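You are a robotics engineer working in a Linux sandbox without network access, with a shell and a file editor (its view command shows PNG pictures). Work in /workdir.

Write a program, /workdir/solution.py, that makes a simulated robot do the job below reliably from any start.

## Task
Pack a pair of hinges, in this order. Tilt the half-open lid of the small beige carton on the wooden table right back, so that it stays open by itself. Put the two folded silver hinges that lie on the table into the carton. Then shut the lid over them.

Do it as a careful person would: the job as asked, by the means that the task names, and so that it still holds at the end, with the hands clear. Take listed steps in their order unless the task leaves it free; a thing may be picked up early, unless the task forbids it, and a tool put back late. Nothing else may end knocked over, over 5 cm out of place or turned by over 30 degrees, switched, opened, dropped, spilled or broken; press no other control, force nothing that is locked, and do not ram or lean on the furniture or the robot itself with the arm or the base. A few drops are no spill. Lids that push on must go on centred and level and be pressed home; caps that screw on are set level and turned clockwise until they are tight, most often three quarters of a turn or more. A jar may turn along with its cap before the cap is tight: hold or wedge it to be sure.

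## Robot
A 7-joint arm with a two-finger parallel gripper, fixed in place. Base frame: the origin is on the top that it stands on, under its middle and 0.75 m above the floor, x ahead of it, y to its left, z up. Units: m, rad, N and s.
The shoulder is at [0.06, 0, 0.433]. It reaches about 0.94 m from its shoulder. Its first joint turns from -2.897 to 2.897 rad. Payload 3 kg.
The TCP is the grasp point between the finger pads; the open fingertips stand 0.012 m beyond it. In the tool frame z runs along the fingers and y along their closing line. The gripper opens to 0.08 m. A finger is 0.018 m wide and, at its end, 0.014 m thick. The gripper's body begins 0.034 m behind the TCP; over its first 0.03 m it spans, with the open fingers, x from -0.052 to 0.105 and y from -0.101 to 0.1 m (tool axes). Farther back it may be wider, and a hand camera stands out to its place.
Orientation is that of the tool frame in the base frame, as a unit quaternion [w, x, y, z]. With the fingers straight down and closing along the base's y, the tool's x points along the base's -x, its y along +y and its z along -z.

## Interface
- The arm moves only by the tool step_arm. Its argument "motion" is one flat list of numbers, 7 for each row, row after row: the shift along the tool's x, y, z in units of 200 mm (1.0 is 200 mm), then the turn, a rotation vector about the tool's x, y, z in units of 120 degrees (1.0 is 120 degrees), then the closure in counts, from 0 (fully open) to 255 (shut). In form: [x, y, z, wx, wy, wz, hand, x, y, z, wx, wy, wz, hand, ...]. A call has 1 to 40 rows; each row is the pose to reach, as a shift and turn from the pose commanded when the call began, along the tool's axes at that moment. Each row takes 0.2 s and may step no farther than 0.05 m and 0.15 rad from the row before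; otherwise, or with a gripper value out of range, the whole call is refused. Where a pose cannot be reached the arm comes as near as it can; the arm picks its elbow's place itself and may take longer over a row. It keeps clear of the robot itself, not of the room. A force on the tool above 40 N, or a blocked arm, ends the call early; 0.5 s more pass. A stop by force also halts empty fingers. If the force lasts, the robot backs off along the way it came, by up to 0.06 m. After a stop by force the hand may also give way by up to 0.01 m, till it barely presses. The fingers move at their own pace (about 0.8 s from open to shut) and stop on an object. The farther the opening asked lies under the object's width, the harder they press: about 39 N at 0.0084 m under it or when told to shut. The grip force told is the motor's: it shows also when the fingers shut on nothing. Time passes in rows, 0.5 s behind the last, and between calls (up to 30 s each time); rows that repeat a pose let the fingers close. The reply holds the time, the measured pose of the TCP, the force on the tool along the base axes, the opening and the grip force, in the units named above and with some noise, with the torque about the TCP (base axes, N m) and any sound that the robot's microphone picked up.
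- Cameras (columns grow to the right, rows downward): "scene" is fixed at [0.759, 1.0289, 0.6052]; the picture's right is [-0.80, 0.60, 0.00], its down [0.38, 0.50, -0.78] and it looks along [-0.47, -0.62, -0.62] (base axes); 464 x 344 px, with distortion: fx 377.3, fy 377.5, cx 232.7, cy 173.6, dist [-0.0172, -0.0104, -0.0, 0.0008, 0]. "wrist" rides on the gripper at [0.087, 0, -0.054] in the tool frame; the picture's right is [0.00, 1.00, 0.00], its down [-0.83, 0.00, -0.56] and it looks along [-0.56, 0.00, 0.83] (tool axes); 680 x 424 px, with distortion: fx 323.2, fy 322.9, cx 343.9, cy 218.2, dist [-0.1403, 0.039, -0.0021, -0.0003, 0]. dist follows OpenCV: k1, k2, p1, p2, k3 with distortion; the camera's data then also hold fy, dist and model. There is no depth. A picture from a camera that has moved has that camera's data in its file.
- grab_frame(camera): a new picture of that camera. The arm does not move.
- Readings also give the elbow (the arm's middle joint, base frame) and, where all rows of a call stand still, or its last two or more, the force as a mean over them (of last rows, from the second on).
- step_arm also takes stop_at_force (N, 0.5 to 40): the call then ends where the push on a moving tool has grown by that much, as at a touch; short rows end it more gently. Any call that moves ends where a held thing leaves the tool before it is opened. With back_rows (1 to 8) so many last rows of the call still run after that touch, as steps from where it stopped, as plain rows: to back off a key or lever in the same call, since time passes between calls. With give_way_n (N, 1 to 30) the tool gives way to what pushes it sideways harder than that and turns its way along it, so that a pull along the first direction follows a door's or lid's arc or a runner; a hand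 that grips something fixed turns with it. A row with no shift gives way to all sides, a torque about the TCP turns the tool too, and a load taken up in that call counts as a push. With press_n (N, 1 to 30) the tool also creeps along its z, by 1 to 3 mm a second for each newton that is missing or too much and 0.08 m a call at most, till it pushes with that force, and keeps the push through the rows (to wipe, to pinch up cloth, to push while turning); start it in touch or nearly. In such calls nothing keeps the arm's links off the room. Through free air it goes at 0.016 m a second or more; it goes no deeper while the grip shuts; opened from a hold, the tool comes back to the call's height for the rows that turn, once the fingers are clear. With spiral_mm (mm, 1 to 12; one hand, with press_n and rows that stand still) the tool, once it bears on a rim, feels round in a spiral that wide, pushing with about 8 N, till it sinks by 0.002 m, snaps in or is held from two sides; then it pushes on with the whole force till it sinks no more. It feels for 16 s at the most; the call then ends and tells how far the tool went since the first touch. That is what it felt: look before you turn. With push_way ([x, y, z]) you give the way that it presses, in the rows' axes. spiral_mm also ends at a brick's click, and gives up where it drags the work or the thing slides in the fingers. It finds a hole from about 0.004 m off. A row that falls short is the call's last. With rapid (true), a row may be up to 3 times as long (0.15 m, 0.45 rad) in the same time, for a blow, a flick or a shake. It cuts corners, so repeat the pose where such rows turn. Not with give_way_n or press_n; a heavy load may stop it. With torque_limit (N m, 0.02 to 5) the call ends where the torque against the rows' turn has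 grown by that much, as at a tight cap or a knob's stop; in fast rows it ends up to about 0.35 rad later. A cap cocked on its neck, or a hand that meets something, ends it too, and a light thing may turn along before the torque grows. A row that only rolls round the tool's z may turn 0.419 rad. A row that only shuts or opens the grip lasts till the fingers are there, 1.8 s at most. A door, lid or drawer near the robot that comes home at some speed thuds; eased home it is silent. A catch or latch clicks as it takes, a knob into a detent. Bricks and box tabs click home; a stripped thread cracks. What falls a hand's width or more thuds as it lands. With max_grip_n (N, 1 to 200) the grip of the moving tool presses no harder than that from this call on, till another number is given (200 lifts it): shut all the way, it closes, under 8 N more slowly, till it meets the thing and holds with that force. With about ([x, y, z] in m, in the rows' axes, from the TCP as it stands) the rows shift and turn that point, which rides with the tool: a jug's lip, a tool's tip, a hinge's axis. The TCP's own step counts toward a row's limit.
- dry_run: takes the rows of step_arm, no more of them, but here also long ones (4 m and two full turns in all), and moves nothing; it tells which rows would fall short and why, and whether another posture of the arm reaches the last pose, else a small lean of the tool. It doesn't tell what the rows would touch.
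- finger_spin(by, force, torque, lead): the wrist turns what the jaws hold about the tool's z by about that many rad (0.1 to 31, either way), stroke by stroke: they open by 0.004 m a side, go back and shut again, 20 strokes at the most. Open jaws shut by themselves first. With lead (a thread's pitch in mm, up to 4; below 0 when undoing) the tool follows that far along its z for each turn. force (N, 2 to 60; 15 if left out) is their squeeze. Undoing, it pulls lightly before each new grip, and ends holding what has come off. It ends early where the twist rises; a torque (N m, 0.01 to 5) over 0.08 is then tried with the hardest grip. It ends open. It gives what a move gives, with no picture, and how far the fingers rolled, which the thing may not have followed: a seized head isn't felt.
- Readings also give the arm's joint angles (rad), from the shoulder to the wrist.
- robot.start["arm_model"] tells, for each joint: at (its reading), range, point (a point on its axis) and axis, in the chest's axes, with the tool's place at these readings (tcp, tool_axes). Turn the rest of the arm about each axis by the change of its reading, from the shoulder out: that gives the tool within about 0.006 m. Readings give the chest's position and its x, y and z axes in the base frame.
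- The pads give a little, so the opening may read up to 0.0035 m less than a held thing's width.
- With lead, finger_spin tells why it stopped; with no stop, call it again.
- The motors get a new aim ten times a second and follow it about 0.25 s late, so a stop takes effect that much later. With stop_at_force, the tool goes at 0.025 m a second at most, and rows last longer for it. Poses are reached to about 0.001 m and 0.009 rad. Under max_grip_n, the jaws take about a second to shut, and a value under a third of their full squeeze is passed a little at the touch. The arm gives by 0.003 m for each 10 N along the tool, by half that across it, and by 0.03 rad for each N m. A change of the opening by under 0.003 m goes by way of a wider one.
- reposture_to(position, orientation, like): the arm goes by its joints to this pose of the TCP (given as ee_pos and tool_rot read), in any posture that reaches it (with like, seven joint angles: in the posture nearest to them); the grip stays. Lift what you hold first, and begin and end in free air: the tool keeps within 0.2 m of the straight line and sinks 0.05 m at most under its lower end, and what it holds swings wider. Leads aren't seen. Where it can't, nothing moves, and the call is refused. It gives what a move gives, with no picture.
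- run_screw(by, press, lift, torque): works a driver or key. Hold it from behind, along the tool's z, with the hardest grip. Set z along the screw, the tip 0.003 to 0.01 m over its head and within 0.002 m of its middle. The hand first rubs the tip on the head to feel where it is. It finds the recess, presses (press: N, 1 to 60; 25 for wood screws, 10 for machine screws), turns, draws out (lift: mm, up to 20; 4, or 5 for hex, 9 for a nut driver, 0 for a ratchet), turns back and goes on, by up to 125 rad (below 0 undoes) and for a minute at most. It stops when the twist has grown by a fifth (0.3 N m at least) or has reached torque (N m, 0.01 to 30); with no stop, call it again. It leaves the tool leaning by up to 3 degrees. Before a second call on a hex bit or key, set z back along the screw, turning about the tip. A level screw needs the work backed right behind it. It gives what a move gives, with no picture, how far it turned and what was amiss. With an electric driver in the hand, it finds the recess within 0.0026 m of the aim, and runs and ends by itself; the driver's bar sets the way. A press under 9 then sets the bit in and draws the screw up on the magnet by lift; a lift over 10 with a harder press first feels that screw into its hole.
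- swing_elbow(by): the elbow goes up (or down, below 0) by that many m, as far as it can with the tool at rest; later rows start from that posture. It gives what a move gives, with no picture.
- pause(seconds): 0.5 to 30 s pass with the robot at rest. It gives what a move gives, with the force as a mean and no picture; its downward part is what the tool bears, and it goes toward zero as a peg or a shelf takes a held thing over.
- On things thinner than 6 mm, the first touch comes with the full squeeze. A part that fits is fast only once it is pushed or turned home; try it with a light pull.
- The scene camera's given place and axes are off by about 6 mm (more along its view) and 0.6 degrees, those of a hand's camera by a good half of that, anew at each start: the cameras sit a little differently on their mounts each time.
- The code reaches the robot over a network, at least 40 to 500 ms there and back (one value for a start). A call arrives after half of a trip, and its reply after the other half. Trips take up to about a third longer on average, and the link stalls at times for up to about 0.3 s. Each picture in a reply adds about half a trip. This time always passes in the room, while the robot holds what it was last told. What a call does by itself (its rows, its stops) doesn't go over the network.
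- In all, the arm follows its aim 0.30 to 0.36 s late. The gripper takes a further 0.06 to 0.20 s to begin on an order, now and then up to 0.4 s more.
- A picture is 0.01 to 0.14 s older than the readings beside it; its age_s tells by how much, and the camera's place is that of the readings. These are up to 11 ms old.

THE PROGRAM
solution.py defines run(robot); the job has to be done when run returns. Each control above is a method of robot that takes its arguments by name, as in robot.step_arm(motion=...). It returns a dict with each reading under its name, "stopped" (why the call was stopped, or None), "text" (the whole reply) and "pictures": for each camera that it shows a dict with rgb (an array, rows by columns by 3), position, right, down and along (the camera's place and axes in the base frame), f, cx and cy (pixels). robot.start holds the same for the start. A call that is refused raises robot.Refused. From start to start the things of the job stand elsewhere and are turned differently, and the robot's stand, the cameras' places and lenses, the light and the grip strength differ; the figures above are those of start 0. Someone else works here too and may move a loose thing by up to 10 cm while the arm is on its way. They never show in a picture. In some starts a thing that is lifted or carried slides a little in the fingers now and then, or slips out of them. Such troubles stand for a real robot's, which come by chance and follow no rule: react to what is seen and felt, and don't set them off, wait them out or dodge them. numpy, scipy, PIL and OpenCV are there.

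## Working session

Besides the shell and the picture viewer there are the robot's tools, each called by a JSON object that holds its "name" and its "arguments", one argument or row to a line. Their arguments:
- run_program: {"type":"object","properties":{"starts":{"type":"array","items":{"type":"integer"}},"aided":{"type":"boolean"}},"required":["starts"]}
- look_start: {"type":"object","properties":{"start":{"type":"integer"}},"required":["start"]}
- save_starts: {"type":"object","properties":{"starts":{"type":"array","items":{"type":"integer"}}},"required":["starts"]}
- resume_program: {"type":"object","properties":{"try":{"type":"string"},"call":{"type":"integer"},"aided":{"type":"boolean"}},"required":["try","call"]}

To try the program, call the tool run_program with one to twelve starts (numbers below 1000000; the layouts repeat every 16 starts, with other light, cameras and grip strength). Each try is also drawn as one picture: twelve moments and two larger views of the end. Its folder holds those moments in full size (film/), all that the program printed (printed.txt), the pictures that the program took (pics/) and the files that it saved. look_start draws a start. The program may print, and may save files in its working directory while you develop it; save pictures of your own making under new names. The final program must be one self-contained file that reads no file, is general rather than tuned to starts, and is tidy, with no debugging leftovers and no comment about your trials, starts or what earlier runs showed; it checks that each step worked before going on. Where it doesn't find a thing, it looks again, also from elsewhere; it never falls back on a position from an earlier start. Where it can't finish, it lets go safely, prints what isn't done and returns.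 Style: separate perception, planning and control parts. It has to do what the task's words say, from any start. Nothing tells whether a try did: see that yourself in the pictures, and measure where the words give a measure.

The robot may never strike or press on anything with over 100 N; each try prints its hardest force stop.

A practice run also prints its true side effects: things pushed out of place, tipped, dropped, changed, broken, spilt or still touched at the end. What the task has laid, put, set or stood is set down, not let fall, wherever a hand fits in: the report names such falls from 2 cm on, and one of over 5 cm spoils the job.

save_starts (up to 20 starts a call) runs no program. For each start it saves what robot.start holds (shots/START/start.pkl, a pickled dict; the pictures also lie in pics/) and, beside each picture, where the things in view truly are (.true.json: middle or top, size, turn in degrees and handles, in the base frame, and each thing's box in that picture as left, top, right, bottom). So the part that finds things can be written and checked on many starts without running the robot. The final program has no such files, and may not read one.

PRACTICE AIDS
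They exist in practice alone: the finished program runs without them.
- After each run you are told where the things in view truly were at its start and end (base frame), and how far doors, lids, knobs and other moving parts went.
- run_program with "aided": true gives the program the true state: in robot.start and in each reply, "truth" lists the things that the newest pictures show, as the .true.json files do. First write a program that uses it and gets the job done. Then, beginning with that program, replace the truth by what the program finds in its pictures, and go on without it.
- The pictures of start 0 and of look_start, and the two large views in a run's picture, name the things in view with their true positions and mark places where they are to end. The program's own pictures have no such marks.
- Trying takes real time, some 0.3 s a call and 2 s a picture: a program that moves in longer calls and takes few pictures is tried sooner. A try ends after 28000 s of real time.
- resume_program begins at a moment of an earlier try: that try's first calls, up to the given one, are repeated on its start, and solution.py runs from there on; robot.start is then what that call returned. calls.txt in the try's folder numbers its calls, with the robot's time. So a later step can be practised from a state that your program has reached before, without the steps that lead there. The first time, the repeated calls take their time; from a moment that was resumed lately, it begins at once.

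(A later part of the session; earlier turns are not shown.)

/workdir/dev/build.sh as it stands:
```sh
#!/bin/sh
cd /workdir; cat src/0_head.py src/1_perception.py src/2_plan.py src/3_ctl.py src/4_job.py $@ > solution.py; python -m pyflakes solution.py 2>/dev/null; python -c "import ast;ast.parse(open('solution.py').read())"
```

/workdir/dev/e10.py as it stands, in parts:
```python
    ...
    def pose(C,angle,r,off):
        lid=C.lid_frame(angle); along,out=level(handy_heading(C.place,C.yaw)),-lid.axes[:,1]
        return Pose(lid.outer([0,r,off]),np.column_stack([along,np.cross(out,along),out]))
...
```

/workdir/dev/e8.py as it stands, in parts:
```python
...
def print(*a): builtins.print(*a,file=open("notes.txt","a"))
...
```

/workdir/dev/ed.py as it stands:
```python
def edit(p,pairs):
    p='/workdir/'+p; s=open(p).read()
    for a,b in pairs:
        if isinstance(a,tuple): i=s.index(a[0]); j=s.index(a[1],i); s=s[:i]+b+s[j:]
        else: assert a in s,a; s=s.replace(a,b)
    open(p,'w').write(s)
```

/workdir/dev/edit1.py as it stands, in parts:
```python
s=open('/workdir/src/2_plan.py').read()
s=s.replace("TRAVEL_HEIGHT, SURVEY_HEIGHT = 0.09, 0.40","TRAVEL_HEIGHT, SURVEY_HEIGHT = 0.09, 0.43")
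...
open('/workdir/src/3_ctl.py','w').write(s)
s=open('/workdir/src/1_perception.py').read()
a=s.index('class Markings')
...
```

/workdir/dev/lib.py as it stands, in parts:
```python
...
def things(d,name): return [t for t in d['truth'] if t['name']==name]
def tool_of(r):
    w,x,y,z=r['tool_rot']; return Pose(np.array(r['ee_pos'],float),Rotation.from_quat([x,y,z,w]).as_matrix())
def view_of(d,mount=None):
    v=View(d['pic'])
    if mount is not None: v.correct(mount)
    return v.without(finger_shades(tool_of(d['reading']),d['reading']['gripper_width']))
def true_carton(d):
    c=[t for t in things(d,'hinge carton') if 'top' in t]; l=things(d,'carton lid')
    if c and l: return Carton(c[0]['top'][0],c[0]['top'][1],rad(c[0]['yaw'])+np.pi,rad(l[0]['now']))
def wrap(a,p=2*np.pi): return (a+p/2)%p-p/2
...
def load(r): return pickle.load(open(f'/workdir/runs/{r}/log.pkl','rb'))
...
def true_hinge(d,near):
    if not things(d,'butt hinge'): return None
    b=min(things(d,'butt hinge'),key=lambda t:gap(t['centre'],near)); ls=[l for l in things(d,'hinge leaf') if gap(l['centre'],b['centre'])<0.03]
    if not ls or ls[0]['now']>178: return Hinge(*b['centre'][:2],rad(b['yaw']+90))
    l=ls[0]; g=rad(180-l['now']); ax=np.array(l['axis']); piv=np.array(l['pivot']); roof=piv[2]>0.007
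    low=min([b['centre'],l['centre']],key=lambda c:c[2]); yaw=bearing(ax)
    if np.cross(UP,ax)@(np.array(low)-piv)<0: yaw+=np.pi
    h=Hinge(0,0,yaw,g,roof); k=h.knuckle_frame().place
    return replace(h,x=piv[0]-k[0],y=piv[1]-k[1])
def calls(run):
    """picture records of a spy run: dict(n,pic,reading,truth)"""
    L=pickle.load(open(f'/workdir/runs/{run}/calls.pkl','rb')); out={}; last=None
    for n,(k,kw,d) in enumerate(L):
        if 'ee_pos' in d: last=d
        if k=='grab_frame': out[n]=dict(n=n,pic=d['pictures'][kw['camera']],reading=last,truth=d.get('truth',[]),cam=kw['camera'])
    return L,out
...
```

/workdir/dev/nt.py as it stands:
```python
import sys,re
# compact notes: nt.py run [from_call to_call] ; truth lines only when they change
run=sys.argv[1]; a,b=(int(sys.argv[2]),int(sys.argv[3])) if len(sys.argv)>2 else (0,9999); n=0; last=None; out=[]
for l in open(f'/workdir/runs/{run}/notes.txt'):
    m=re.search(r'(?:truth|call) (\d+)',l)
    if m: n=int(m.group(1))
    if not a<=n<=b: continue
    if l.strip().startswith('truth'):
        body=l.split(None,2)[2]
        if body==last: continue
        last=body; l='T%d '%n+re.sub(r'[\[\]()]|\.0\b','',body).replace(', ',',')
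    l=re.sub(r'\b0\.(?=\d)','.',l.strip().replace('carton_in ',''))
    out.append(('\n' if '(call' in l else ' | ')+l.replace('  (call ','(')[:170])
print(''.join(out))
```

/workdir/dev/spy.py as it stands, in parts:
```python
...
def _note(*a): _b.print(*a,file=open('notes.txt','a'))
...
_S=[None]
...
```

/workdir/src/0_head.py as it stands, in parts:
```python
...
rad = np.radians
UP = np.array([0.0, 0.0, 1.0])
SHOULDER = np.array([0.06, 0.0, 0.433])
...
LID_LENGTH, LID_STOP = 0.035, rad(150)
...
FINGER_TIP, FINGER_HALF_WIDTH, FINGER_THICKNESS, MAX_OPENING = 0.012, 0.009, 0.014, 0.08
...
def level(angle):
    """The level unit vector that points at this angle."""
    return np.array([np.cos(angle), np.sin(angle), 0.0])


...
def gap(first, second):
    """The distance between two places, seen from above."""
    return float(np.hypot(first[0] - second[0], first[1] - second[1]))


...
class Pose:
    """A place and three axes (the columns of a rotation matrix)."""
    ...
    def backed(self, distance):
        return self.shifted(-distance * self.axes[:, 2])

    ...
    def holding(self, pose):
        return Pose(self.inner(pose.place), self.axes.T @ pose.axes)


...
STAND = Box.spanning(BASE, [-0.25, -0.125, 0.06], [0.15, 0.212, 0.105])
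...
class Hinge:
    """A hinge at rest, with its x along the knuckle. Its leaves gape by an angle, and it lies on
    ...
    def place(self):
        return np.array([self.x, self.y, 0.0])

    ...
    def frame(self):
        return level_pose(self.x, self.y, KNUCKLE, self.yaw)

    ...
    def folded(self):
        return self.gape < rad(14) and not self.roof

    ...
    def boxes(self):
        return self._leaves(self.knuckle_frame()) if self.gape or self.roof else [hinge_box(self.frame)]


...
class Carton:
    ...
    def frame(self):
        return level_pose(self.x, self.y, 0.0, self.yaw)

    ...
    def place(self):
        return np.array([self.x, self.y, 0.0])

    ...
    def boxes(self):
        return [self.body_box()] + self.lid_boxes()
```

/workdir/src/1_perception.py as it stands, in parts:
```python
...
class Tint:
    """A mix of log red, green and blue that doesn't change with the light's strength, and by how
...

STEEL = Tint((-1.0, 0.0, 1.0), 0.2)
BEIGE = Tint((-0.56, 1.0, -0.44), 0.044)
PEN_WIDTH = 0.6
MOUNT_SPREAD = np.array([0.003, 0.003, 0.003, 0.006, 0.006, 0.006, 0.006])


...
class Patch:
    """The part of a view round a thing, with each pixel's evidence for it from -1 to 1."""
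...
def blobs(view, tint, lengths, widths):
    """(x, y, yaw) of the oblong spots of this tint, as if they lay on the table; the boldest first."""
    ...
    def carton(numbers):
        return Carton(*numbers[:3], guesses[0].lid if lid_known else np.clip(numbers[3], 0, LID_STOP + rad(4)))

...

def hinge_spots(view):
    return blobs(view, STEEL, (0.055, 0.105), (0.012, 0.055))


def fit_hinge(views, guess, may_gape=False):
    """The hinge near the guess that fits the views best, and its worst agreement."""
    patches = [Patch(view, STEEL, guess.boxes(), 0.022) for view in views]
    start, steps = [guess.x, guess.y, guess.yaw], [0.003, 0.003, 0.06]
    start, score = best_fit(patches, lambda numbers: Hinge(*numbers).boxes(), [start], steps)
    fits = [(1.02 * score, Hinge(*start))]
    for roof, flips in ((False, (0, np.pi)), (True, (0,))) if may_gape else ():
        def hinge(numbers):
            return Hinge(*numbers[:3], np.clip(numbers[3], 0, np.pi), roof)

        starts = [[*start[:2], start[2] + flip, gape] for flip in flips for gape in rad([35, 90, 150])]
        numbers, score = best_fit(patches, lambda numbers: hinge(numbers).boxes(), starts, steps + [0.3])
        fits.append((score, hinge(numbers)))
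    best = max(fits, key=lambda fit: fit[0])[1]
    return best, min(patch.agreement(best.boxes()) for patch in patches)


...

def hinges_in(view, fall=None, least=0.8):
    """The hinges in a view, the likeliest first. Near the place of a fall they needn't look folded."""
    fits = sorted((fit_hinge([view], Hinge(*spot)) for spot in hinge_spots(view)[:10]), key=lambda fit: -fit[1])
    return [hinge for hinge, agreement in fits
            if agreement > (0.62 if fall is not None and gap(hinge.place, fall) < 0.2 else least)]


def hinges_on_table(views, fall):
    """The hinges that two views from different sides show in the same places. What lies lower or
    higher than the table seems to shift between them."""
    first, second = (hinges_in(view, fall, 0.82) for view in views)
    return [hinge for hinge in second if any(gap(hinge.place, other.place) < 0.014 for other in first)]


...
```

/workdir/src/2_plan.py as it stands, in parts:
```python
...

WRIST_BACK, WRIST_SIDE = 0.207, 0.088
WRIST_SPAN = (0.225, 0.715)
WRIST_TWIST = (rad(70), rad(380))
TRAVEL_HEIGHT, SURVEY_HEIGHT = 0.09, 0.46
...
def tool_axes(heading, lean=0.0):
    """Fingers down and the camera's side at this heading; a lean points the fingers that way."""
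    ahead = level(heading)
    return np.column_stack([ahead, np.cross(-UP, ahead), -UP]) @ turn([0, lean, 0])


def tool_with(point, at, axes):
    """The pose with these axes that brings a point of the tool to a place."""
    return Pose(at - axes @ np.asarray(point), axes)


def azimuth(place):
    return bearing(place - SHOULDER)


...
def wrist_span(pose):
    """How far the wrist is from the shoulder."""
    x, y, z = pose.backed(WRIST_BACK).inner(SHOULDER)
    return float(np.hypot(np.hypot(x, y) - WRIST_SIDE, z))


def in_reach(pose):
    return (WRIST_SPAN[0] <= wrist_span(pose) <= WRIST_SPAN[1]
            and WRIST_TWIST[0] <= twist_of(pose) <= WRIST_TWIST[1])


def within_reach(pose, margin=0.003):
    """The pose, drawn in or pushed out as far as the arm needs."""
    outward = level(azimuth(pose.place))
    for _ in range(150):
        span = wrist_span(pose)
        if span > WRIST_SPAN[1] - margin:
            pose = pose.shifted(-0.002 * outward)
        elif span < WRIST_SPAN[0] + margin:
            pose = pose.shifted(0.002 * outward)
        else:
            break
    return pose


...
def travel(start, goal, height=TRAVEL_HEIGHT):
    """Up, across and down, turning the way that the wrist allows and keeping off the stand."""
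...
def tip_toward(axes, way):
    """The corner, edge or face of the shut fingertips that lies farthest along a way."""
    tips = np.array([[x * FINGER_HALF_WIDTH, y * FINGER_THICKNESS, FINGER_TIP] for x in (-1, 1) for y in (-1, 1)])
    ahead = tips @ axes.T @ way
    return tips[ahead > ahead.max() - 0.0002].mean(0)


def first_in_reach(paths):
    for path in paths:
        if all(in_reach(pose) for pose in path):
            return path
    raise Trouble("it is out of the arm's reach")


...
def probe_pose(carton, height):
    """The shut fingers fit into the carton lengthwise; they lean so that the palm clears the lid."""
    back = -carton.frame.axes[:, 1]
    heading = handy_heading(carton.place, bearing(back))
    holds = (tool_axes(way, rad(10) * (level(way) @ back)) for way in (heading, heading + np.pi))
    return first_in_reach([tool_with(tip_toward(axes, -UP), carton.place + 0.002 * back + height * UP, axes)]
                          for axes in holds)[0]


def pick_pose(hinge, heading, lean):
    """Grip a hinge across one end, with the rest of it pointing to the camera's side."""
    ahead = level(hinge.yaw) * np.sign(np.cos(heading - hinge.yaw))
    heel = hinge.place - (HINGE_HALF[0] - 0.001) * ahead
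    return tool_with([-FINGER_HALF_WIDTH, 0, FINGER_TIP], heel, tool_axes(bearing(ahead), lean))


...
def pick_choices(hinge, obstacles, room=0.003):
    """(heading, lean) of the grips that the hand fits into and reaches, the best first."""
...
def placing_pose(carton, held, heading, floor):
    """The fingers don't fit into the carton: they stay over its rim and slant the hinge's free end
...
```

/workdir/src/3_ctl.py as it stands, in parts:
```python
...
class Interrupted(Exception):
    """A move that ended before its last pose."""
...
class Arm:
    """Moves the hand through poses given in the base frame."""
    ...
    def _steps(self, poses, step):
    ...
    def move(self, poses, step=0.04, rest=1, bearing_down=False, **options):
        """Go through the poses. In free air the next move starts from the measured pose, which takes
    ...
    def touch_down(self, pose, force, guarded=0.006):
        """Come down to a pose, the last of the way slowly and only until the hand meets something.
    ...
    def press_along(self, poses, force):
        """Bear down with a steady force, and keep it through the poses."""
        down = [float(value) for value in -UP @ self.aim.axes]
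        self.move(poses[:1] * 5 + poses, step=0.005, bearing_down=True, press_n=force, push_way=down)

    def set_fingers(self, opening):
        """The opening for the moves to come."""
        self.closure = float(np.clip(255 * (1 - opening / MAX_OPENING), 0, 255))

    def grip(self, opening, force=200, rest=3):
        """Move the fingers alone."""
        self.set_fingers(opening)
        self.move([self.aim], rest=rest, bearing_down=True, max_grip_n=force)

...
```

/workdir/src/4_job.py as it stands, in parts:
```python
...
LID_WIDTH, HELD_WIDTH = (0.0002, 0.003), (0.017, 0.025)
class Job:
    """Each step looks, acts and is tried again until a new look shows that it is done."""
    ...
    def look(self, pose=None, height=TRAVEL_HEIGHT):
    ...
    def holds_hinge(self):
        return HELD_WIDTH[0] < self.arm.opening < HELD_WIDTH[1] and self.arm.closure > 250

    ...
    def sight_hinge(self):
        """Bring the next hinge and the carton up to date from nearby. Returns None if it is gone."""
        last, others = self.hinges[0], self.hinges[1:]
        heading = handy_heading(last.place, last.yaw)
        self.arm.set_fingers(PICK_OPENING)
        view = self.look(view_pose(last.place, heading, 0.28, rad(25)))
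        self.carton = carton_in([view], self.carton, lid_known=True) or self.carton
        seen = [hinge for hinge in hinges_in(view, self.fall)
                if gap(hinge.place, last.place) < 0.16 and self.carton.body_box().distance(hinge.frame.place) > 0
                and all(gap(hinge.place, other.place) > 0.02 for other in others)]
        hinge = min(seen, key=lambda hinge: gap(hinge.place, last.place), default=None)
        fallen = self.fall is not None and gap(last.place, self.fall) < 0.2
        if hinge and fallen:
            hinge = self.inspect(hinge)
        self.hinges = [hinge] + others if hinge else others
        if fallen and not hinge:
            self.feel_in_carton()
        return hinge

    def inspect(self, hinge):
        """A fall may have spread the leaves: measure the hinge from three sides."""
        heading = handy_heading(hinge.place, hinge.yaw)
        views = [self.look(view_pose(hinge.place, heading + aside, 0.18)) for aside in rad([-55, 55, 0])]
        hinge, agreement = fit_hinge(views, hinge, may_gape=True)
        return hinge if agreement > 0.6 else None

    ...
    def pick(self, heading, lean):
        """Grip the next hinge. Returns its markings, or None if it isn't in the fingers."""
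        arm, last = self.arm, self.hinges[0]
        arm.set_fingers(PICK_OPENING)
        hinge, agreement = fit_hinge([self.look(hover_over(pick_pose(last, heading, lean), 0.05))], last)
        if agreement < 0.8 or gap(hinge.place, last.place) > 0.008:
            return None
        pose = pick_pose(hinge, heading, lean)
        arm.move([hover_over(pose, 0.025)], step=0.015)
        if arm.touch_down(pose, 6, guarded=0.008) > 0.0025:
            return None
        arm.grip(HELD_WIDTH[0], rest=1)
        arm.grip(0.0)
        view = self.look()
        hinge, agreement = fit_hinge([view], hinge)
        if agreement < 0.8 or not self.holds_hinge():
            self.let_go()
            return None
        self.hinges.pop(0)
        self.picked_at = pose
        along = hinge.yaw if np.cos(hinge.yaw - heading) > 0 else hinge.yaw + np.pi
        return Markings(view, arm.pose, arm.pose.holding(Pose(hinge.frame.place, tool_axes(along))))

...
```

```bash
cd /workdir; cat > /tmp/a.py <<'E'
exec(open('/workdir/dev/lib.py').read())
UPPER_ARM, FOREARM, FOREARM_KINK = 0.3266, 0.3928, 0.2116
def wrist_bend(pose):
    along, outward = pose.axes[:, 2], level(azimuth(pose.backed(WRIST_BACK).place))
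    side = outward - (outward @ along) * along
    wrist = pose.backed(WRIST_BACK).place - WRIST_SIDE * side / np.linalg.norm(side) - SHOULDER
    span = np.linalg.norm(wrist)
    dip = (np.arctan2(-wrist[2], wrist@outward) + FOREARM_KINK
           + np.arccos(np.clip((FOREARM ** 2 + span ** 2 - UPPER_ARM ** 2) / (2 * FOREARM * span), -1, 1)))
    forearm = np.cos(dip) * outward - np.sin(dip) * UP
    planar=np.arctan2(-along[2], along @ outward) - dip
    return planar, np.sign(planar)*np.arccos(forearm@along)
rows=[]
for f in sorted(glob.glob('runs/*/calls.pkl')):
    run=f.split('/')[1]
    L,P=calls(run)
    for n,(k,kw,d) in enumerate(L):
        if k=='step_arm':
            q=d['joint angles']; rows.append((*wrist_bend(tool_of(d)),q[5],q[2],q[4],'joint 6' in d['text']))
            if 'out of reach' in d['text'] and 'joint 6' not in d['text']: print(run,n,q,[l[40:170] for l in d['text'].split('\n') if 'out of reach' in l])
r=np.array(rows); s=r[r[:,2]<-0.35]; s=s[np.argsort(s[:,2])]
print(len(r),len(s)); print(s[::max(1,len(s)//45)])
E
python /tmp/a.py | cut -c1-230
```

```text
014_start12 99 [-2.855, -1.127, 1.618, 1.339, 1.663, 2.161, 0.902] ['rm can: row 15 (row 15: joint 1 at its end (1 is at the shoulder); short by 0.018 m and 0.017 rad)']
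014_start6 76 [-1.951, -0.522, 2.857, 2.47, 0.667, 0.218, -3.644] ['rm can: row 4 (row 4: joint 3, 7 at its end (1 is at the shoulder); short by 0.003 m and 0.14 rad)']
1627 172
[[-0.59 -0.6  -0.58 -0.18  0.01  0.  ]
 [-0.58 -0.59 -0.58 -0.13  0.07  0.  ]
 [-0.58 -0.59 -0.58 -0.13  0.06  1.  ]
 [-0.58 -0.59 -0.58 -0.18  0.02  0.  ]
 [-0.58 -0.58 -0.58  0.13 -0.    1.  ]
 [-0.58 -0.58 -0.57  0.09 -0.04  1.  ]
 [-0.58 -0.58 -0.57  0.18  0.06  0.  ]
 [-0.57 -0.58 -0.57 -0.38 -0.23  0.  ]
 [-0.57 -0.57 -0.57  0.17  0.03  1.  ]
 [-0.58 -0.59 -0.57 -0.12  0.08  0.  ]
 [-0.58 -0.59 -0.57 -0.14  0.06  0.  ]
 [-0.58 -0.59 -0.57 -0.12  0.08  0.  ]
 [-0.58 -0.59 -0.57 -0.14  0.06  1.  ]
 [-0.58 -0.59 -0.57 -0.13  0.08  1.  ]
 [-0.57 -0.57 -0.57  0.06 -0.07  1.  ]
 [-0.57 -0.57 -0.57  0.07 -0.08  1.  ]
 [-0.57 -0.58 -0.57 -0.09  0.12  1.  ]
 [-0.58 -0.59 -0.57 -0.11  0.09  0.  ]
 [-0.48 -0.48 -0.57 -0.44 -0.66  0.  ]
 [-0.57 -0.57 -0.57  0.18  0.06  1.  ]
 [-0.57 -0.57 -0.57  0.09 -0.04  0.  ]
 [-0.57 -0.57 -0.57  0.19  0.08  1.  ]
 [-0.58 -0.59 -0.57 -0.14  0.06  1.  ]
 [-0.57 -0.58 -0.57 -0.13  0.05  0.  ]
 [-0.57 -0.58 -0.57 -0.1   0.11  0.  ]
 [-0.57 -0.58 -0.57 -0.1   0.11  1.  ]
 [-0.57 -0.58 -0.57 -0.15  0.04  1.  ]
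 [-0.56 -0.57 -0.56  0.2   0.08  0.  ]
 [-0.56 -0.57 -0.56  0.21  0.09  0.  ]
 [-0.56 -0.57 -0.56 -0.12  0.08  0.  ]
 [-0.55 -0.55 -0.55  0.21  0.08  0.  ]
 [-0.55 -0.55 -0.55  0.21  0.05  0.  ]
 [-0.53 -0.53 -0.53  0.07 -0.06  0.  ]
 [-0.42 -0.42 -0.53 -0.59 -0.8   0.  ]
 [-0.47 -0.47 -0.52 -0.44 -0.56  0.  ]
 [-0.53 -0.54 -0.52 -0.14  0.1   0.  ]
 [-0.52 -0.52 -0.52  0.19  0.1   0.  ]
 [-0.52 -0.53 -0.51 -0.16  0.08  0.  ]
 [-0.51 -0.52 -0.51 -0.05  0.18  0.  ]
 [-0.42 -0.42 -0.51 -0.48 -0.77  0.  ]
 [-0.51 -0.51 -0.51  0.18  0.06  0.  ]
 [-0.51 -0.51 -0.51  0.22  0.09  0.  ]
 [-0.51 -0.51 -0.51  0.07 -0.07  0.  ]
 [-0.51 -0.51 -0.5   0.07 -0.07  0.  ]
 [-0.5  -0.52 -0.5  -0.09  0.15  0.  ]
 [-0.42 -0.42 -0.5  -0.44 -0.72  0.  ]
 [-0.5  -0.5  -0.5   0.2   0.07  0.  ]
 [-0.38 -0.38 -0.47 -0.5  -0.82  0.  ]
 [-0.36 -0.36 -0.45 -0.47 -0.84  0.  ]
 [-0.44 -0.45 -0.44 -0.17  0.1   0.  ]
 [-0.43 -0.45 -0.43 -0.2   0.08  0.  ]
 [-0.43 -0.45 -0.43 -0.21  0.07  0.  ]
 [-0.33 -0.33 -0.43 -0.53 -0.94  0.  ]
 [-0.43 -0.44 -0.42 -0.22  0.06  0.  ]
 [-0.43 -0.44 -0.42 -0.14  0.16  0.  ]
 [-0.34 -0.37 -0.4  -0.2  -0.79  0.  ]
 [-0.31 -0.31 -0.39 -0.5  -0.98  0.  ]
 [-0.36 -0.38 -0.36 -0.23  0.11  0.  ]]
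```

```bash
cd /workdir; ls runs/018_start9 runs/019_start11; cat runs/018_start9/printed.txt; grep -il "left the tool" runs/*/calls.txt runs/*/notes.txt runs/*/printed.txt; python dev/nt.py 018_start9 70 110 | cut -c1-700; sed -n 74,80p runs/018_start9/calls.txt | cut -c1-300
```

```text
runs/018_start9:
calls.pkl
calls.txt
film
film.png
notes.txt
pics
printed.txt
solution.py

runs/019_start11:
calls.pkl
calls.txt
film
film.png
notes.txt
pics
printed.txt
solution.py
Trying again: stopped in row 14: the held thing left the tool; the commanded pose is now the measured one
Not done: put both hinges in.
runs/007_start7/notes.txt
runs/007_start9/notes.txt
runs/010_start9/notes.txt
runs/018_start9/notes.txt
runs/019_start11/notes.txt
runs/019_start14/notes.txt
runs/019_start15/notes.txt
runs/016_start12/printed.txt
runs/018_start9/printed.txt
runs/019_start11/printed.txt
runs/019_start14/printed.txt
runs/019_start15/printed.txt
 | T76 .563,.499,45 150 .564,.619,.003,163,0,.559,.495,.004,44,0
lay_in(76, t=175) | ! call 78 stopped in row 14: the held thing left the tool; the commanded pose is [.8, .2, .8]
let_go(78, t=181)
sight_hinge(79, t=182) | T82 .562,.5,43 149.8 .561,.498,.017,35,65,.559,.495,.004,44,0 137.9 | C(.5627,.4984,43.0,lid 150.0)
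count_packed(82, t=190) | C(.5626,.4984,42.3,lid 150.0) | steel_on [.000627 0] | stack_height .003
find_hinges(86, t=195) | T88 .562,.5,43 149.8 .561,.498,.017,35,65,.559,.495,.004,44,0 | C(.5625,.4968,44.2,lid 150.0) | hinges_on_table [H(.5630,.4932,39.5)] | T93 .562,.5,43 149.8 .561,.498,.017,35,65 | C(.5628,.4974,45.1,lid 150.0) | hinges_on_table [H(.5623,.5013,39.2)] | None | hinges_on_table [H(.3068,-.1224,170.5)]
sight_hinge(99, t=221) | None
count_packed(101, t=227) | T103 .562,.5,43 149.8 .561,.498,.017,35,65,.559,.495,.004,44,0 137.9 | C(.5630,.4981,41.6,lid 150.0) | steel_on [.00067 0] | stack_height .003
find_hinges(105, t=235) | T107 .562,.5,43 149.8 .561,.498,.017,35,65,.559,.495,.004,44,0 | T109 .562,.5,43 149.8 .561,.498,.017,35,65 | C(.5631,.4969,44.4,lid 150.0) | hinges_on_table [H(.5553,.5030,40.0)]
74 173.1 s step_arm
75 174.8 s step_arm
76 174.9 s grab_frame
77 176.7 s step_arm
78 180.6 s step_arm
79 182.0 s step_arm
80 188.0 s step_arm
```

```bash
cd /workdir; cat dev/ed.py; cat > /tmp/e.py <<'E'
exec(open('dev/ed.py').read())
edit('src/2_plan.py',[
("""WRIST_BACK, WRIST_SIDE = 0.207, 0.088
WRIST_SPAN = (0.225, 0.715)
""","""UPPER_ARM, FOREARM, FOREARM_KINK, WRIST_BACK, WRIST_SIDE = 0.3266, 0.3928, 0.2116, 0.207, 0.088
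WRIST_SPAN, WRIST_BEND = (0.225, 0.715), rad(30)
"""),
("""def in_reach(pose):
    return (WRIST_SPAN[0] <= wrist_span(pose) <= WRIST_SPAN[1]
""",'''def wrist_bend(pose):
    """By how much the fingers point farther outward than the forearm, with the elbow up."""
    along, wrist = pose.axes[:, 2], pose.backed(WRIST_BACK).place
    outward = level(azimuth(wrist))
    side = outward - (outward @ along) * along
    wrist = wrist - WRIST_SIDE * side / np.linalg.norm(side) - SHOULDER
    span = np.linalg.norm(wrist)
    dip = (np.arctan2(-wrist[2], wrist @ outward) + FOREARM_KINK
           + np.arccos(np.clip((FOREARM ** 2 + span ** 2 - UPPER_ARM ** 2) / (2 * FOREARM * span), -1, 1)))
    forearm = np.cos(dip) * outward - np.sin(dip) * UP
    return float(np.sign(dip - np.arctan2(-along[2], along @ outward)) * np.arccos(np.clip(forearm @ along, -1, 1)))


def in_reach(pose):
    return (WRIST_SPAN[0] <= wrist_span(pose) <= WRIST_SPAN[1] and wrist_bend(pose) <= WRIST_BEND
'''),
("""        elif span < WRIST_SPAN[0] + margin:""","""        elif span < WRIST_SPAN[0] + margin or wrist_bend(pose) > WRIST_BEND:"""),
("""    return first_in_reach([tool_with(tip_toward(axes, -UP), carton.place + 0.002 * back + height * UP, axes)]
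                          for axes in holds)[0]""",
"""    middle = carton.place + 0.002 * back + (height + FINGER_HALF_WIDTH * np.sin(rad(10))) * UP
    return first_in_reach([tool_with([0, 0, FINGER_TIP], middle, axes)] for axes in holds)[0]"""),
])
E
python /tmp/e.py; cat > /tmp/a.py <<'E'
exec(open('/workdir/dev/lib.py').read())
# reach coverage of picks and placings over the 16 layouts
import json
for s in range(16):
    f=glob.glob(f'runs/0*_start{s}/calls.pkl')
    if not f: print(s,'none'); continue
    run=sorted(f)[-1].split('/')[1]; L,P=calls(run)
    d=P[min(n for n in P if P[n]['cam']=='wrist')]; c=replace(true_carton(d),lid=LID_STOP)
    hs=[Hinge(*t['centre'][:2],rad(t['yaw']+90)) for t in things(d,'butt hinge')]
    out=[]
    for i,h in enumerate(hs):
        ob=c.boxes()+[STAND]+[b for j,o in enumerate(hs) if j!=i for b in o.boxes()]
        ch=pick_choices(h,ob); out.append((round(gap(h.place,SHOULDER),2),len(ch),round(np.degrees(ch[0][1])) if ch else None))
    pl=[]
    for lean in (0,10,25):
        pp=pick_pose(hs[0],hs[0].yaw,rad(lean)); held=pp.holding(Pose(hs[0].frame.place,tool_axes(hs[0].yaw)))
        pl.append([placing_pose(c,held,c.yaw+fl,0.0025) is not None for fl in (0,np.pi)])
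    print(s,out,np.array(pl).astype(int).tolist(),'r %.2f'%gap(c.place,SHOULDER),'rel yaw %.0f'%(np.degrees(c.yaw-azimuth(c.place))%180))
E
python /tmp/a.py
```

```text
def edit(p,pairs):
    p='/workdir/'+p; s=open(p).read()
    for a,b in pairs:
        if isinstance(a,tuple): i=s.index(a[0]); j=s.index(a[1],i); s=s[:i]+b+s[j:]
        else: assert a in s,a; s=s.replace(a,b)
    open(p,'w').write(s)
0 [(0.83, 3, 20), (0.54, 10, 10)] [[1, 1], [1, 1], [1, 1]] r 0.51 rel yaw 1
1 [(0.7, 12, 10), (0.37, 4, 5)] [[1, 0], [1, 1], [1, 1]] r 0.46 rel yaw 1
2 [(0.75, 5, 10), (0.34, 6, 10)] [[1, 1], [1, 1], [1, 1]] r 0.61 rel yaw 1
3 [(0.75, 6, 10), (0.54, 11, 10)] [[1, 1], [1, 1], [1, 1]] r 0.51 rel yaw 1
4 [(0.6, 4, 20), (0.25, 6, 10)] [[1, 1], [1, 1], [1, 1]] r 0.51 rel yaw 1
5 [(0.64, 9, 10), (0.53, 0, None)] [[1, 1], [1, 1], [1, 1]] r 0.51 rel yaw 1
6 [(0.82, 4, 15), (0.38, 2, 20)] [[1, 0], [1, 1], [1, 1]] r 0.46 rel yaw 1
7 [(0.5, 9, 10), (0.31, 5, 15)] [[1, 1], [1, 1], [1, 1]] r 0.51 rel yaw 1
8 [(0.84, 3, 20), (0.32, 8, 10)] [[1, 1], [1, 1], [1, 1]] r 0.56 rel yaw 1
9 [(0.82, 0, None), (0.35, 12, 10)] [[1, 1], [1, 1], [1, 1]] r 0.71 rel yaw 1
10 [(0.49, 11, 10), (0.34, 7, 10)] [[1, 0], [1, 1], [1, 1]] r 0.46 rel yaw 1
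11 [(0.76, 6, 10), (0.52, 6, 10)] [[1, 1], [1, 1], [1, 1]] r 0.51 rel yaw 1
12 [(0.7, 12, 10), (0.24, 6, 10)] [[1, 1], [1, 1], [1, 1]] r 0.49 rel yaw 6
13 [(0.73, 2, 0), (0.51, 5, 10)] [[1, 1], [1, 1], [1, 1]] r 0.51 rel yaw 1
14 [(0.65, 6, 10), (0.33, 6, 10)] [[1, 0], [1, 1], [1, 1]] r 0.46 rel yaw 1
15 [(0.75, 8, 10), (0.21, 5, 10)] [[1, 1], [1, 1], [1, 1]] r 0.49 rel yaw 6
```

```bash
cd /workdir; cat > /tmp/e.py <<'E'
exec(open('dev/ed.py').read())
edit('src/1_perception.py',[
("""STEEL = Tint((-1.0, 0.0, 1.0), 0.2)
""","""STEEL = Tint((-1.0, 0.0, 1.0), 0.2)
SLOPING_STEEL = Tint(STEEL.mix, 0.11)
"""),
("""def hinge_spots(view):
    return blobs(view, STEEL, (0.055, 0.105), (0.012, 0.055))


def fit_hinge(views, guess, may_gape=False):
""","""def hinge_spots(view, tint):
    return blobs(view, tint, (0.055, 0.105), (0.012, 0.055))


def fit_hinge(views, guess, may_gape=False, tint=STEEL):
"""),
("Patch(view, STEEL, guess.boxes(), 0.022)","Patch(view, tint, guess.boxes(), 0.022)"),
(("def hinges_in(","def hinges_on_table"),'''def fit_fallen_hinge(views, guess):
    """A fall may have spread the leaves, and a sloping leaf mirrors the table and looks dull."""
    bright = fit_hinge(views, guess, may_gape=True)
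    if bright[1] > 0.85:
        return bright
    return max(bright, fit_hinge(views, guess, may_gape=True, tint=SLOPING_STEEL), key=lambda fit: fit[1])


def hinges_in(view, fall=None, least=0.8):
    """The hinges in a view, the likeliest first. Near the place of a fall they needn't look folded."""
    fits = [fit_hinge([view], Hinge(*spot)) for spot in hinge_spots(view, STEEL)[:10]]
    hinges = [hinge for hinge, agreement in sorted(fits, key=lambda fit: -fit[1]) if agreement > least]
    for tint in (SLOPING_STEEL, STEEL) if fall is not None else ():
        for spot in hinge_spots(view, tint):
            if gap(spot, fall) < FALL_REACH and all(gap(spot, hinge.place) > 0.015 for hinge in hinges):
                hinge, agreement = fit_hinge([view], Hinge(*spot), tint=tint)
                hinges += [hinge] if agreement > 0.55 else []
    return hinges


'''),
("PEN_WIDTH = 0.6\n","PEN_WIDTH = 0.6\nFALL_REACH = 0.2\n"),
])
edit('src/4_job.py',[
("""        fallen = self.fall is not None and gap(last.place, self.fall) < 0.2
""","""        fallen = self.fall is not None and gap(last.place, self.fall) < FALL_REACH
"""),
("""        hinge, agreement = fit_hinge(views, hinge, may_gape=True)
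""","""        hinge, agreement = fit_fallen_hinge(views, hinge)
"""),
("""        if arm.touch_down(pose, 6, guarded=0.008) > 0.0025:
            return None
        arm.grip(HELD_WIDTH[0], rest=1)
        arm.grip(0.0)
        view = self.look()
        hinge, agreement = fit_hinge([view], hinge)
        if agreement < 0.8 or not self.holds_hinge():
""","""        if arm.touch_down(pose, 6, guarded=0.008) > 0.003:
            return None
        arm.press_along([pose], 3)
        arm.grip(HELD_WIDTH[0], rest=1)
        arm.grip(0.0)
        view = self.look()
        hinge, agreement = fit_hinge([view], hinge)
        if agreement < 0.8 or not self.holds_hinge() or arm.pose.place[2] > pose.place[2] + 0.0013:
"""),
])
E
python /tmp/e.py; cat > /tmp/a.py <<'E'
exec(open('/workdir/dev/lib.py').read())
R=pickle.load(open('dev/gaping.pkl','rb'))
by={}
for r,n,d,m,h in R:
    if r=='018_start9': continue
    h=Hinge(*h); v=view_of(d,m); t=time.time()
    hs=hinges_in(v,h.place+[0.03,0.03,0]); print(r,n,[(round(gap(x.place,h.place)*1000),round(np.degrees(wrap(x.yaw-h.yaw,np.pi)))) for x in hs],'%.1fs'%(time.time()-t))
    by.setdefault(r,[]).append((v,h))
for r,l in by.items():
    vs=[v for v,h in (l[1:4] if len(l)==4 else [l[1],l[2],l[3]])]; h=l[0][1]
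    g=Hinge(h.x+.002,h.y-.002,h.yaw)
    print(r,h); 
    for t in (STEEL,SLOPING_STEEL): print('   ',fit_hinge(vs,g,True,t))
E
python /tmp/a.py | sed 's/np.float64//g' | cut -c1-200
```

```text
019_start11 95 [(92, 39), (3, -1)] 0.4s
019_start11 97 [(92, 39), (1, 0)] 0.2s
019_start11 103 [(3, 0), (89, 41)] 0.3s
019_start11 105 [(93, 38), (2, 1)] 0.3s
019_start11 107 [] 0.1s
019_start11 114 [(2, 0)] 0.2s
019_start11 116 [(2, 0)] 0.2s
019_start14 74 [(2, 0), (202, -50)] 0.3s
019_start14 76 [(1, 0)] 0.1s
019_start14 78 [(3, 0)] 0.2s
019_start14 80 [(2, 0)] 0.2s
019_start15 79 [(2, 0), (276, -61)] 0.4s
019_start15 81 [(3, 0)] 0.1s
019_start15 83 [(1, 0)] 0.1s
019_start15 85 [(2, 0), (129, -9)] 0.2s
019_start11 Hinge(x=(0.334), y=(0.389), yaw=0.08975817418995052, gape=(1.2479104151759457), roof=np.True_)
    (Hinge(x=(0.3346667296801176), y=(0.3906426695641332), yaw=(3.2326809162835275), gape=(0.9167722097214426), roof=False), (0.46170712607674236))
    (Hinge(x=(0.3352845227893816), y=(0.39004738385832477), yaw=(0.08430609747633841), gape=(1.235295499863834), roof=True), (0.8977241939853698))
019_start14 Hinge(x=(0.4775121931868816), y=(0.5007997040870338), yaw=1.7112789551852943, gape=(0.3752457891787809), roof=np.False_)
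    (Hinge(x=(0.4774514995145795), y=(0.5023715027945251), yaw=(1.7167829168920303), gape=(0.44934734773300317), roof=False), (0.901745546157999))
    (Hinge(x=(0.4773602970323649), y=(0.5023509024234268), yaw=(1.7166649849795892), gape=(0.4881641669352252), roof=False), (0.9383194829178209))
019_start15 Hinge(x=(0.8095288152005103), y=(0.024235592399744862), yaw=4.2487413713838835, gape=(0.5585053606381855), roof=np.False_)
    (Hinge(x=(0.8101309342814581), y=(0.025151456154658632), yaw=(4.249195714895676), gape=(0.6744311977460391), roof=False), (0.8679454075986721))
    (Hinge(x=(0.8102541220294674), y=(0.025157367185145774), yaw=(4.250893650742861), gape=(0.6709443629499776), roof=False), (0.9049443532202153))
```

```bash
cd /workdir; cat > dev/drop.py <<'E'


import random as _random
_DROP=dict(n=0,armed=False)
_lay=Job.lay_in
def _lay_in(self,markings):
    _DROP['n']+=1
    if 'rng' not in _DROP:
        _DROP['rng']=_random.Random(int(_S[0].start['pictures']['wrist']['rgb'].sum())); _DROP['which']=_DROP['rng'].choice([1,2,2])
    _DROP['armed']=_DROP['n']==_DROP['which']
    return _lay(self,markings)
Job.lay_in=_lay_in
_go=Arm.go
def _go2(self,pose,height=TRAVEL_HEIGHT):
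    if not _DROP['armed']: return _go(self,pose,height)
    _DROP['armed']=False
    steps=self._steps(travel(self.pose,pose,height),0.04); f=_DROP['rng'].uniform(0.55,1.08)
    k=max(2,min(len(steps),int(round(f*len(steps))))); _note('DROP at %d of %d (call %d)'%(k,len(steps),_S[0].n))
    self.move(steps[:k-1],rest=0)
    self.set_fingers(0.0245); self.move(steps[k-1:k],rest=3); self.grip(0.0)
    raise Interrupted('test drop')
Arm.go=_go2
E
dev/build.sh dev/spy.py dev/drop.py
```

```text
(no output)
```

{"name": "run_program", "arguments": {
  "starts": [8,11,15,1,3,4],
  "aided": true
}}

```text
start 8: the program ran to its end; ended at 691 s after 308 calls; force stops 0; side effects: none; picture: runs/020_start8/film.png
truly, at the start (base frame, m): carton lid middle [0.466, 0.383, 0.045], turned to 65.0 degrees (shut 0.0, open 150.0); butt hinge middle [0.588, 0.647, 0.003], turned 132.0 degrees; hinge carton top [0.46, 0.389, 0.001], turned -135.0 degrees; butt hinge middle [0.293, 0.221, 0.003], turned 99.0 degrees; hinge leaf middle [0.293, 0.219, 0.005], turned to 180.0 degrees (shut 180.0, open 0.0); hinge carton middle [0.46, 0.389, 0.014], turned -135.0 degrees
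truly, at the end (base frame, m): carton lid middle [0.482, 0.367, 0.037], turned to 150.0 degrees (shut 0.0, open 150.0); butt hinge middle [0.458, 0.391, 0.004], turned -44.0 degrees; hinge carton top [0.458, 0.391, 0.001], turned -135.0 degrees; butt hinge middle [0.29, 0.397, 0.003], turned -86.0 degrees; hinge leaf middle [0.291, 0.379, 0.007], turned to -11.7 degrees (shut 180.0, open 0.0); hinge carton middle [0.458, 0.391, 0.014], turned -135.0 degrees; welding shuttle middle [0.543, 0.037, 0.028], slid to 0.0 (shut 0.0, open 0.105); twin electrodes middle [0.596, 0.04, 0.135], slid to -0.0 (shut 0.0, open 0.031)
truly, parts that move: carton lid turns from 0 (shut) to 150 (open) degrees: 65 at the start, 64.9 to 150 on the way, 150 at the end; hinge leaf turns from 180 (shut) to 0 (open) degrees: 180 at the start, -11.7 to 180 on the way, -11.7 at the end; hinge leaf turns from 180 (shut) to 0 (open) degrees: 180 at the start, 180 to 180 on the way, 180 at the end; hinge leaf turns from 180 (shut) to 0 (open) degrees: 180 at the start, 180 to 180 on the way, 180 at the end; twin electrodes slides from 0 (shut) to 31 (open) mm: -0 at the start, -0 to -0 on the way, -0 at the end; welding shuttle slides from 0 (shut) to 105 (open) mm: 0 at the start, 0 to 0 on the way, 0 at the end; hinge leaf turns from 180 (shut) to 0 (open) degrees: 144.1 at the start, 144.1 to 144.1 on the way, 144.1 at the end; hinge leaf turns from 180 (shut) to 0 (open) degrees: 152.5 at the start, 152.5 to 152.5 on the way, 152.5 at the end
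Trying again: stopped in row 9: the held thing left the tool; the commanded pose is now the measured one
Trying again: stopped in row 4: the held thing left the tool; the commanded pose is now the measured one
Trying again: stopped in row 7: the held thing left the tool; the commanded pose is now the measured one
Stopped: a hinge could not be put into the carton.
Not done: put both hinges in, shut the lid.

start 11: the program ran to its end; ended at 330 s after 170 calls; force stops 1, the hardest at 42 N; side effects: none; picture: runs/020_start11/film.png
truly, at the start (base frame, m): carton lid middle [0.431, 0.347, 0.045], turned to 65.0 degrees (shut 0.0, open 150.0); butt hinge middle [0.657, 0.472, 0.003], turned -47.0 degrees; hinge carton top [0.424, 0.354, 0.001], turned -135.0 degrees; butt hinge middle [0.371, 0.418, 0.003], turned 177.0 degrees; hinge carton middle [0.424, 0.354, 0.014], turned -135.0 degrees; hinge leaf middle [0.373, 0.417, 0.005], turned to 180.0 degrees (shut 180.0, open 0.0); twin electrodes middle [0.561, 0.005, 0.135], slid to -0.0 (shut 0.0, open 0.031); hinge leaf middle [0.656, 0.473, 0.005], turned to 180.0 degrees (shut 180.0, open 0.0); welding shuttle middle [0.507, 0.002, 0.028], slid to 0.0 (shut 0.0, open 0.105)
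truly, at the end (base frame, m): carton lid middle [0.41, 0.375, 0.036], turned to 26.2 degrees (shut 0.0, open 150.0); butt hinge middle [0.422, 0.388, 0.019], turned -40.0 degrees; hinge carton top [0.411, 0.375, 0.001], turned -137.0 degrees; hinge leaf middle [0.42, 0.389, 0.02], turned to 180.0 degrees (shut 180.0, open 0.0); hinge carton middle [0.411, 0.375, 0.014], turned -137.0 degrees; twin electrodes middle [0.561, 0.005, 0.135], slid to -0.0 (shut 0.0, open 0.031); welding shuttle middle [0.507, 0.002, 0.028], slid to 0.0 (shut 0.0, open 0.105)
truly, parts that move: carton lid turns from 0 (shut) to 150 (open) degrees: 65 at the start, 16.1 to 150 on the way, 26.2 at the end; hinge leaf turns from 180 (shut) to 0 (open) degrees: 180 at the start, 180 to 180 on the way, 180 at the end; twin electrodes slides from 0 (shut) to 31 (open) mm: -0 at the start, -0 to -0 on the way, -0 at the end; hinge leaf turns from 180 (shut) to 0 (open) degrees: 180 at the start, 180 to 180 on the way, 180 at the end; welding shuttle slides from 0 (shut) to 105 (open) mm: 0 at the start, 0 to 0 on the way, 0 at the end; hinge leaf turns from 180 (shut) to 0 (open) degrees: 180 at the start, 180 to 180 on the way, 180 at the end; hinge leaf turns from 180 (shut) to 0 (open) degrees: 180 at the start, 180 to 180 on the way, 180 at the end; hinge leaf turns from 180 (shut) to 0 (open) degrees: 180 at the start, 180 to 180 on the way, 180 at the end
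Trying again: the hinge left the fingers
Trying again: test drop
Stopped: the lid is not shut.
Not done: shut the lid.

start 15: the program ran to its end; ended at 610 s after 265 calls; force stops 0; side effects: none; picture: runs/020_start15/film.png
truly, at the start (base frame, m): carton lid middle [0.55, -0.059, 0.045], turned to 65.0 degrees (shut 0.0, open 150.0); butt hinge middle [0.809, 0.026, 0.003], turned 161.0 degrees; hinge carton top [0.55, -0.05, 0.001], turned 180.0 degrees; butt hinge middle [0.272, -0.017, 0.003], turned 76.0 degrees; hinge carton middle [0.55, -0.05, 0.014], turned 180.0 degrees; hinge leaf middle [0.272, -0.019, 0.005], turned to 180.0 degrees (shut 180.0, open 0.0); hinge leaf middle [0.81, 0.025, 0.005], turned to 180.0 degrees (shut 180.0, open 0.0)
truly, at the end (base frame, m): carton lid middle [0.555, -0.08, 0.037], turned to 150.0 degrees (shut 0.0, open 150.0); butt hinge middle [0.554, -0.046, 0.004], turned -89.0 degrees; hinge carton top [0.555, -0.046, 0.001], turned -180.0 degrees; butt hinge middle [0.473, -0.035, 0.016], turned 83.0 degrees; hinge carton middle [0.555, -0.046, 0.014], turned -180.0 degrees; hinge leaf middle [0.554, -0.045, 0.006], turned to 180.0 degrees (shut 180.0, open 0.0); hinge leaf middle [0.472, -0.037, 0.018], turned to 180.0 degrees (shut 180.0, open 0.0); twin electrodes middle [0.4, -0.393, 0.135], slid to -0.0 (shut 0.0, open 0.031); welding shuttle middle [0.36, -0.357, 0.028], slid to 0.0 (shut 0.0, open 0.105)
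truly, parts that move: carton lid turns from 0 (shut) to 150 (open) degrees: 65 at the start, 64.9 to 150 on the way, 150 at the end; hinge leaf turns from 180 (shut) to 0 (open) degrees: 180 at the start, 180 to 180 on the way, 180 at the end; hinge leaf turns from 180 (shut) to 0 (open) degrees: 180 at the start, 180 to 180 on the way, 180 at the end; twin electrodes slides from 0 (shut) to 31 (open) mm: -0 at the start, -0 to -0 on the way, -0 at the end; welding shuttle slides from 0 (shut) to 105 (open) mm: 0 at the start, 0 to 0 on the way, 0 at the end; hinge leaf turns from 180 (shut) to 0 (open) degrees: 180 at the start, 180 to 180 on the way, 180 at the end; bench welder main switch turns from 0 (shut) to 90 (open) degrees: 0 at the start, 0 to 0 on the way, 0 at the end; bench welder heat dial turns from -50 (shut) to 50 (open) degrees: 0 at the start, 0 to 0 on the way, 0 at the end
Trying again: test drop
Stopped: a hinge could not be put into the carton.
Not done: put both hinges in, shut the lid.

start 1: the program ran to its end; ended at 407 s after 170 calls; force stops 4, the hardest at 44 N; side effects: none; picture: runs/020_start1/film.png
truly, at the start (base frame, m): carton lid middle [0.395, 0.312, 0.045], turned to 65.0 degrees (shut 0.0, open 150.0); butt hinge middle [0.561, 0.489, 0.003], turned 66.0 degrees; hinge carton top [0.389, 0.318, 0.001], turned -135.0 degrees; butt hinge middle [0.27, 0.301, 0.003], turned 125.0 degrees; hinge carton middle [0.389, 0.318, 0.014], turned -135.0 degrees; twin electrodes middle [0.525, -0.03, 0.135], slid to -0.0 (shut 0.0, open 0.031); hinge leaf middle [0.271, 0.299, 0.005], turned to 180.0 degrees (shut 180.0, open 0.0); hinge leaf middle [0.56, 0.487, 0.005], turned to 180.0 degrees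 (shut 180.0, open 0.0); welding shuttle middle [0.472, -0.033, 0.028], slid to 0.0 (shut 0.0, open 0.105)
truly, at the end (base frame, m): carton lid middle [0.378, 0.325, 0.027], turned to -0.0 degrees (shut 0.0, open 150.0); hinge carton top [0.379, 0.323, 0.001], turned -134.0 degrees; hinge carton middle [0.379, 0.323, 0.014], turned -134.0 degrees; twin electrodes middle [0.525, -0.03, 0.135], slid to -0.0 (shut 0.0, open 0.031); welding shuttle middle [0.472, -0.033, 0.028], slid to 0.0 (shut 0.0, open 0.105)
truly, parts that move: carton lid turns from 0 (shut) to 150 (open) degrees: 65 at the start, -0 to 148.8 on the way, -0 at the end; twin electrodes slides from 0 (shut) to 31 (open) mm: -0 at the start, -0 to -0 on the way, -0 at the end; hinge leaf turns from 180 (shut) to 0 (open) degrees: 180 at the start, 180 to 180 on the way, 180 at the end; hinge leaf turns from 180 (shut) to 0 (open) degrees: 180 at the start, 180 to 180 on the way, 180 at the end; welding shuttle slides from 0 (shut) to 105 (open) mm: 0 at the start, 0 to 0 on the way, 0 at the end; hinge leaf turns from 180 (shut) to 0 (open) degrees: 180 at the start, 180 to 180 on the way, 180 at the end; hinge leaf turns from 180 (shut) to 0 (open) degrees: 179.9 at the start, 179.9 to 179.9 on the way, 179.9 at the end; hinge leaf turns from 180 (shut) to 0 (open) degrees: 179.8 at the start, 179.8 to 179.8 on the way, 179.8 at the end
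Trying again: test drop
Trying again: stopped in row 8: the held thing left the tool; the commanded pose is now the measured one
Trying again: stopped in row 3: the force on the tool passed its limit at 44 N (the readings are from after the stop); the commanded pose is now the measured one
Trying again: stopped in row 6: the force on the tool passed its limit at 40 N (the readings are from after the stop); the commanded pose is now the measured one
Trying again: stopped in row 7: the force on the tool passed its limit at 40 N (the readings are from after the stop); the commanded pose is now the measured one
Trying again: stopped in row 8: the force on the tool passed its limit at 40 N (the readings are from after the stop); the commanded pose is now the measured one
Stopped: the lid is not shut.
Not done: shut the lid.

start 3: the program ran to its end; ended at 267 s after 103 calls; force stops 0; side effects: none; picture: runs/020_start3/film.png
truly, at the start (base frame, m): carton lid middle [0.431, 0.347, 0.045], turned to 65.0 degrees (shut 0.0, open 150.0); butt hinge middle [0.609, 0.51, 0.003], turned -57.0 degrees; hinge carton top [0.424, 0.354, 0.001], turned -135.0 degrees; butt hinge middle [0.353, 0.452, 0.003], turned 149.0 degrees; hinge leaf middle [0.354, 0.451, 0.005], turned to 180.0 degrees (shut 180.0, open 0.0); hinge carton middle [0.424, 0.354, 0.014], turned -135.0 degrees; hinge leaf middle [0.608, 0.511, 0.005], turned to 180.0 degrees (shut 180.0, open 0.0)
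truly, at the end (base frame, m): carton lid middle [0.419, 0.36, 0.027], turned to -0.0 degrees (shut 0.0, open 150.0); hinge carton top [0.42, 0.358, 0.001], turned -135.0 degrees; hinge carton middle [0.42, 0.358, 0.014], turned -135.0 degrees; welding shuttle middle [0.507, 0.002, 0.028], slid to 0.0 (shut 0.0, open 0.105)
truly, parts that move: carton lid turns from 0 (shut) to 150 (open) degrees: 65 at the start, -0 to 150 on the way, -0 at the end; hinge leaf turns from 180 (shut) to 0 (open) degrees: 180 at the start, 180 to 180 on the way, 180 at the end; hinge leaf turns from 180 (shut) to 0 (open) degrees: 180 at the start, 179.8 to 180 on the way, 179.8 at the end; twin electrodes slides from 0 (shut) to 31 (open) mm: -0 at the start, -0 to -0 on the way, -0 at the end; welding shuttle slides from 0 (shut) to 105 (open) mm: 0 at the start, 0 to 0 on the way, 0 at the end; hinge leaf turns from 180 (shut) to 0 (open) degrees: 179.9 at the start, 179.7 to 179.9 on the way, 179.7 at the end; hinge leaf turns from 180 (shut) to 0 (open) degrees: 179.6 at the start, 179.6 to 179.6 on the way, 179.6 at the end; hinge leaf turns from 180 (shut) to 0 (open) degrees: 179.3 at the start, 179.3 to 179.3 on the way, 179.3 at the end
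Trying again: test drop
Both hinges are in the carton and its lid is shut.

start 4: the program ran to its end; ended at 318 s after 141 calls; force stops 0; side effects: none; picture: runs/020_start4/film.png
truly, at the start (base frame, m): carton lid middle [0.431, 0.347, 0.045], turned to 65.0 degrees (shut 0.0, open 150.0); butt hinge middle [0.506, 0.396, 0.003], turned -115.0 degrees; hinge carton top [0.424, 0.354, 0.001], turned -135.0 degrees; butt hinge middle [0.28, 0.111, 0.003], turned 45.0 degrees; twin electrodes middle [0.561, 0.005, 0.135], slid to -0.0 (shut 0.0, open 0.031); welding shuttle middle [0.507, 0.002, 0.028], slid to 0.0 (shut 0.0, open 0.105); bench welder main switch middle [0.479, -0.149, 0.106], turned to 0.0 degrees (shut 0.0, open 90.0); bench welder heat dial middle [0.43, -0.197, 0.106], turned to 0.0 degrees (shut -50.0, open 50.0); bench welder weld button middle [0.474, -0.247, 0.211], slid to -0.0 (shut 0.0, open 0.005); hinge leaf middle [0.279, 0.11, 0.005], turned to 180.0 degrees (shut 180.0, open 0.0); steel flap blank middle [0.318, -0.141, 0.001], turned -114.0 degrees; hinge carton middle [0.424, 0.354, 0.014], turned -135.0 degrees; hinge leaf middle [0.507, 0.397, 0.005], turned to 180.0 degrees (shut 180.0, open 0.0)
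truly, at the end (base frame, m): carton lid middle [0.407, 0.375, 0.027], turned to -0.0 degrees (shut 0.0, open 150.0); hinge carton top [0.409, 0.374, 0.001], turned -137.0 degrees; hinge carton middle [0.409, 0.374, 0.014], turned -137.0 degrees; twin electrodes middle [0.561, 0.005, 0.135], slid to -0.0 (shut 0.0, open 0.031); welding shuttle middle [0.507, 0.002, 0.028], slid to 0.0 (shut 0.0, open 0.105)
truly, parts that move: carton lid turns from 0 (shut) to 150 (open) degrees: 65 at the start, -0 to 150 on the way, -0 at the end; twin electrodes slides from 0 (shut) to 31 (open) mm: -0 at the start, -0 to -0 on the way, -0 at the end; welding shuttle slides from 0 (shut) to 105 (open) mm: 0 at the start, 0 to 0 on the way, 0 at the end; bench welder main switch turns from 0 (shut) to 90 (open) degrees: 0 at the start, 0 to 0 on the way, 0 at the end; bench welder heat dial turns from -50 (shut) to 50 (open) degrees: 0 at the start, 0 to 0 on the way, 0 at the end; bench welder weld button slides from 0 (shut) to 5 (open) mm: -0 at the start, -0 to -0 on the way, -0 at the end; hinge leaf turns from 180 (shut) to 0 (open) degrees: 180 at the start, 180 to 180 on the way, 180 at the end; hinge leaf turns from 180 (shut) to 0 (open) degrees: 180 at the start, 180 to 180 on the way, 180 at the end
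Trying again: test drop
Trying again: stopped in row 3: the held thing left the tool; the commanded pose is now the measured one
Trying again: the arm fell short
Both hinges are in the carton and its lid is shut.
```

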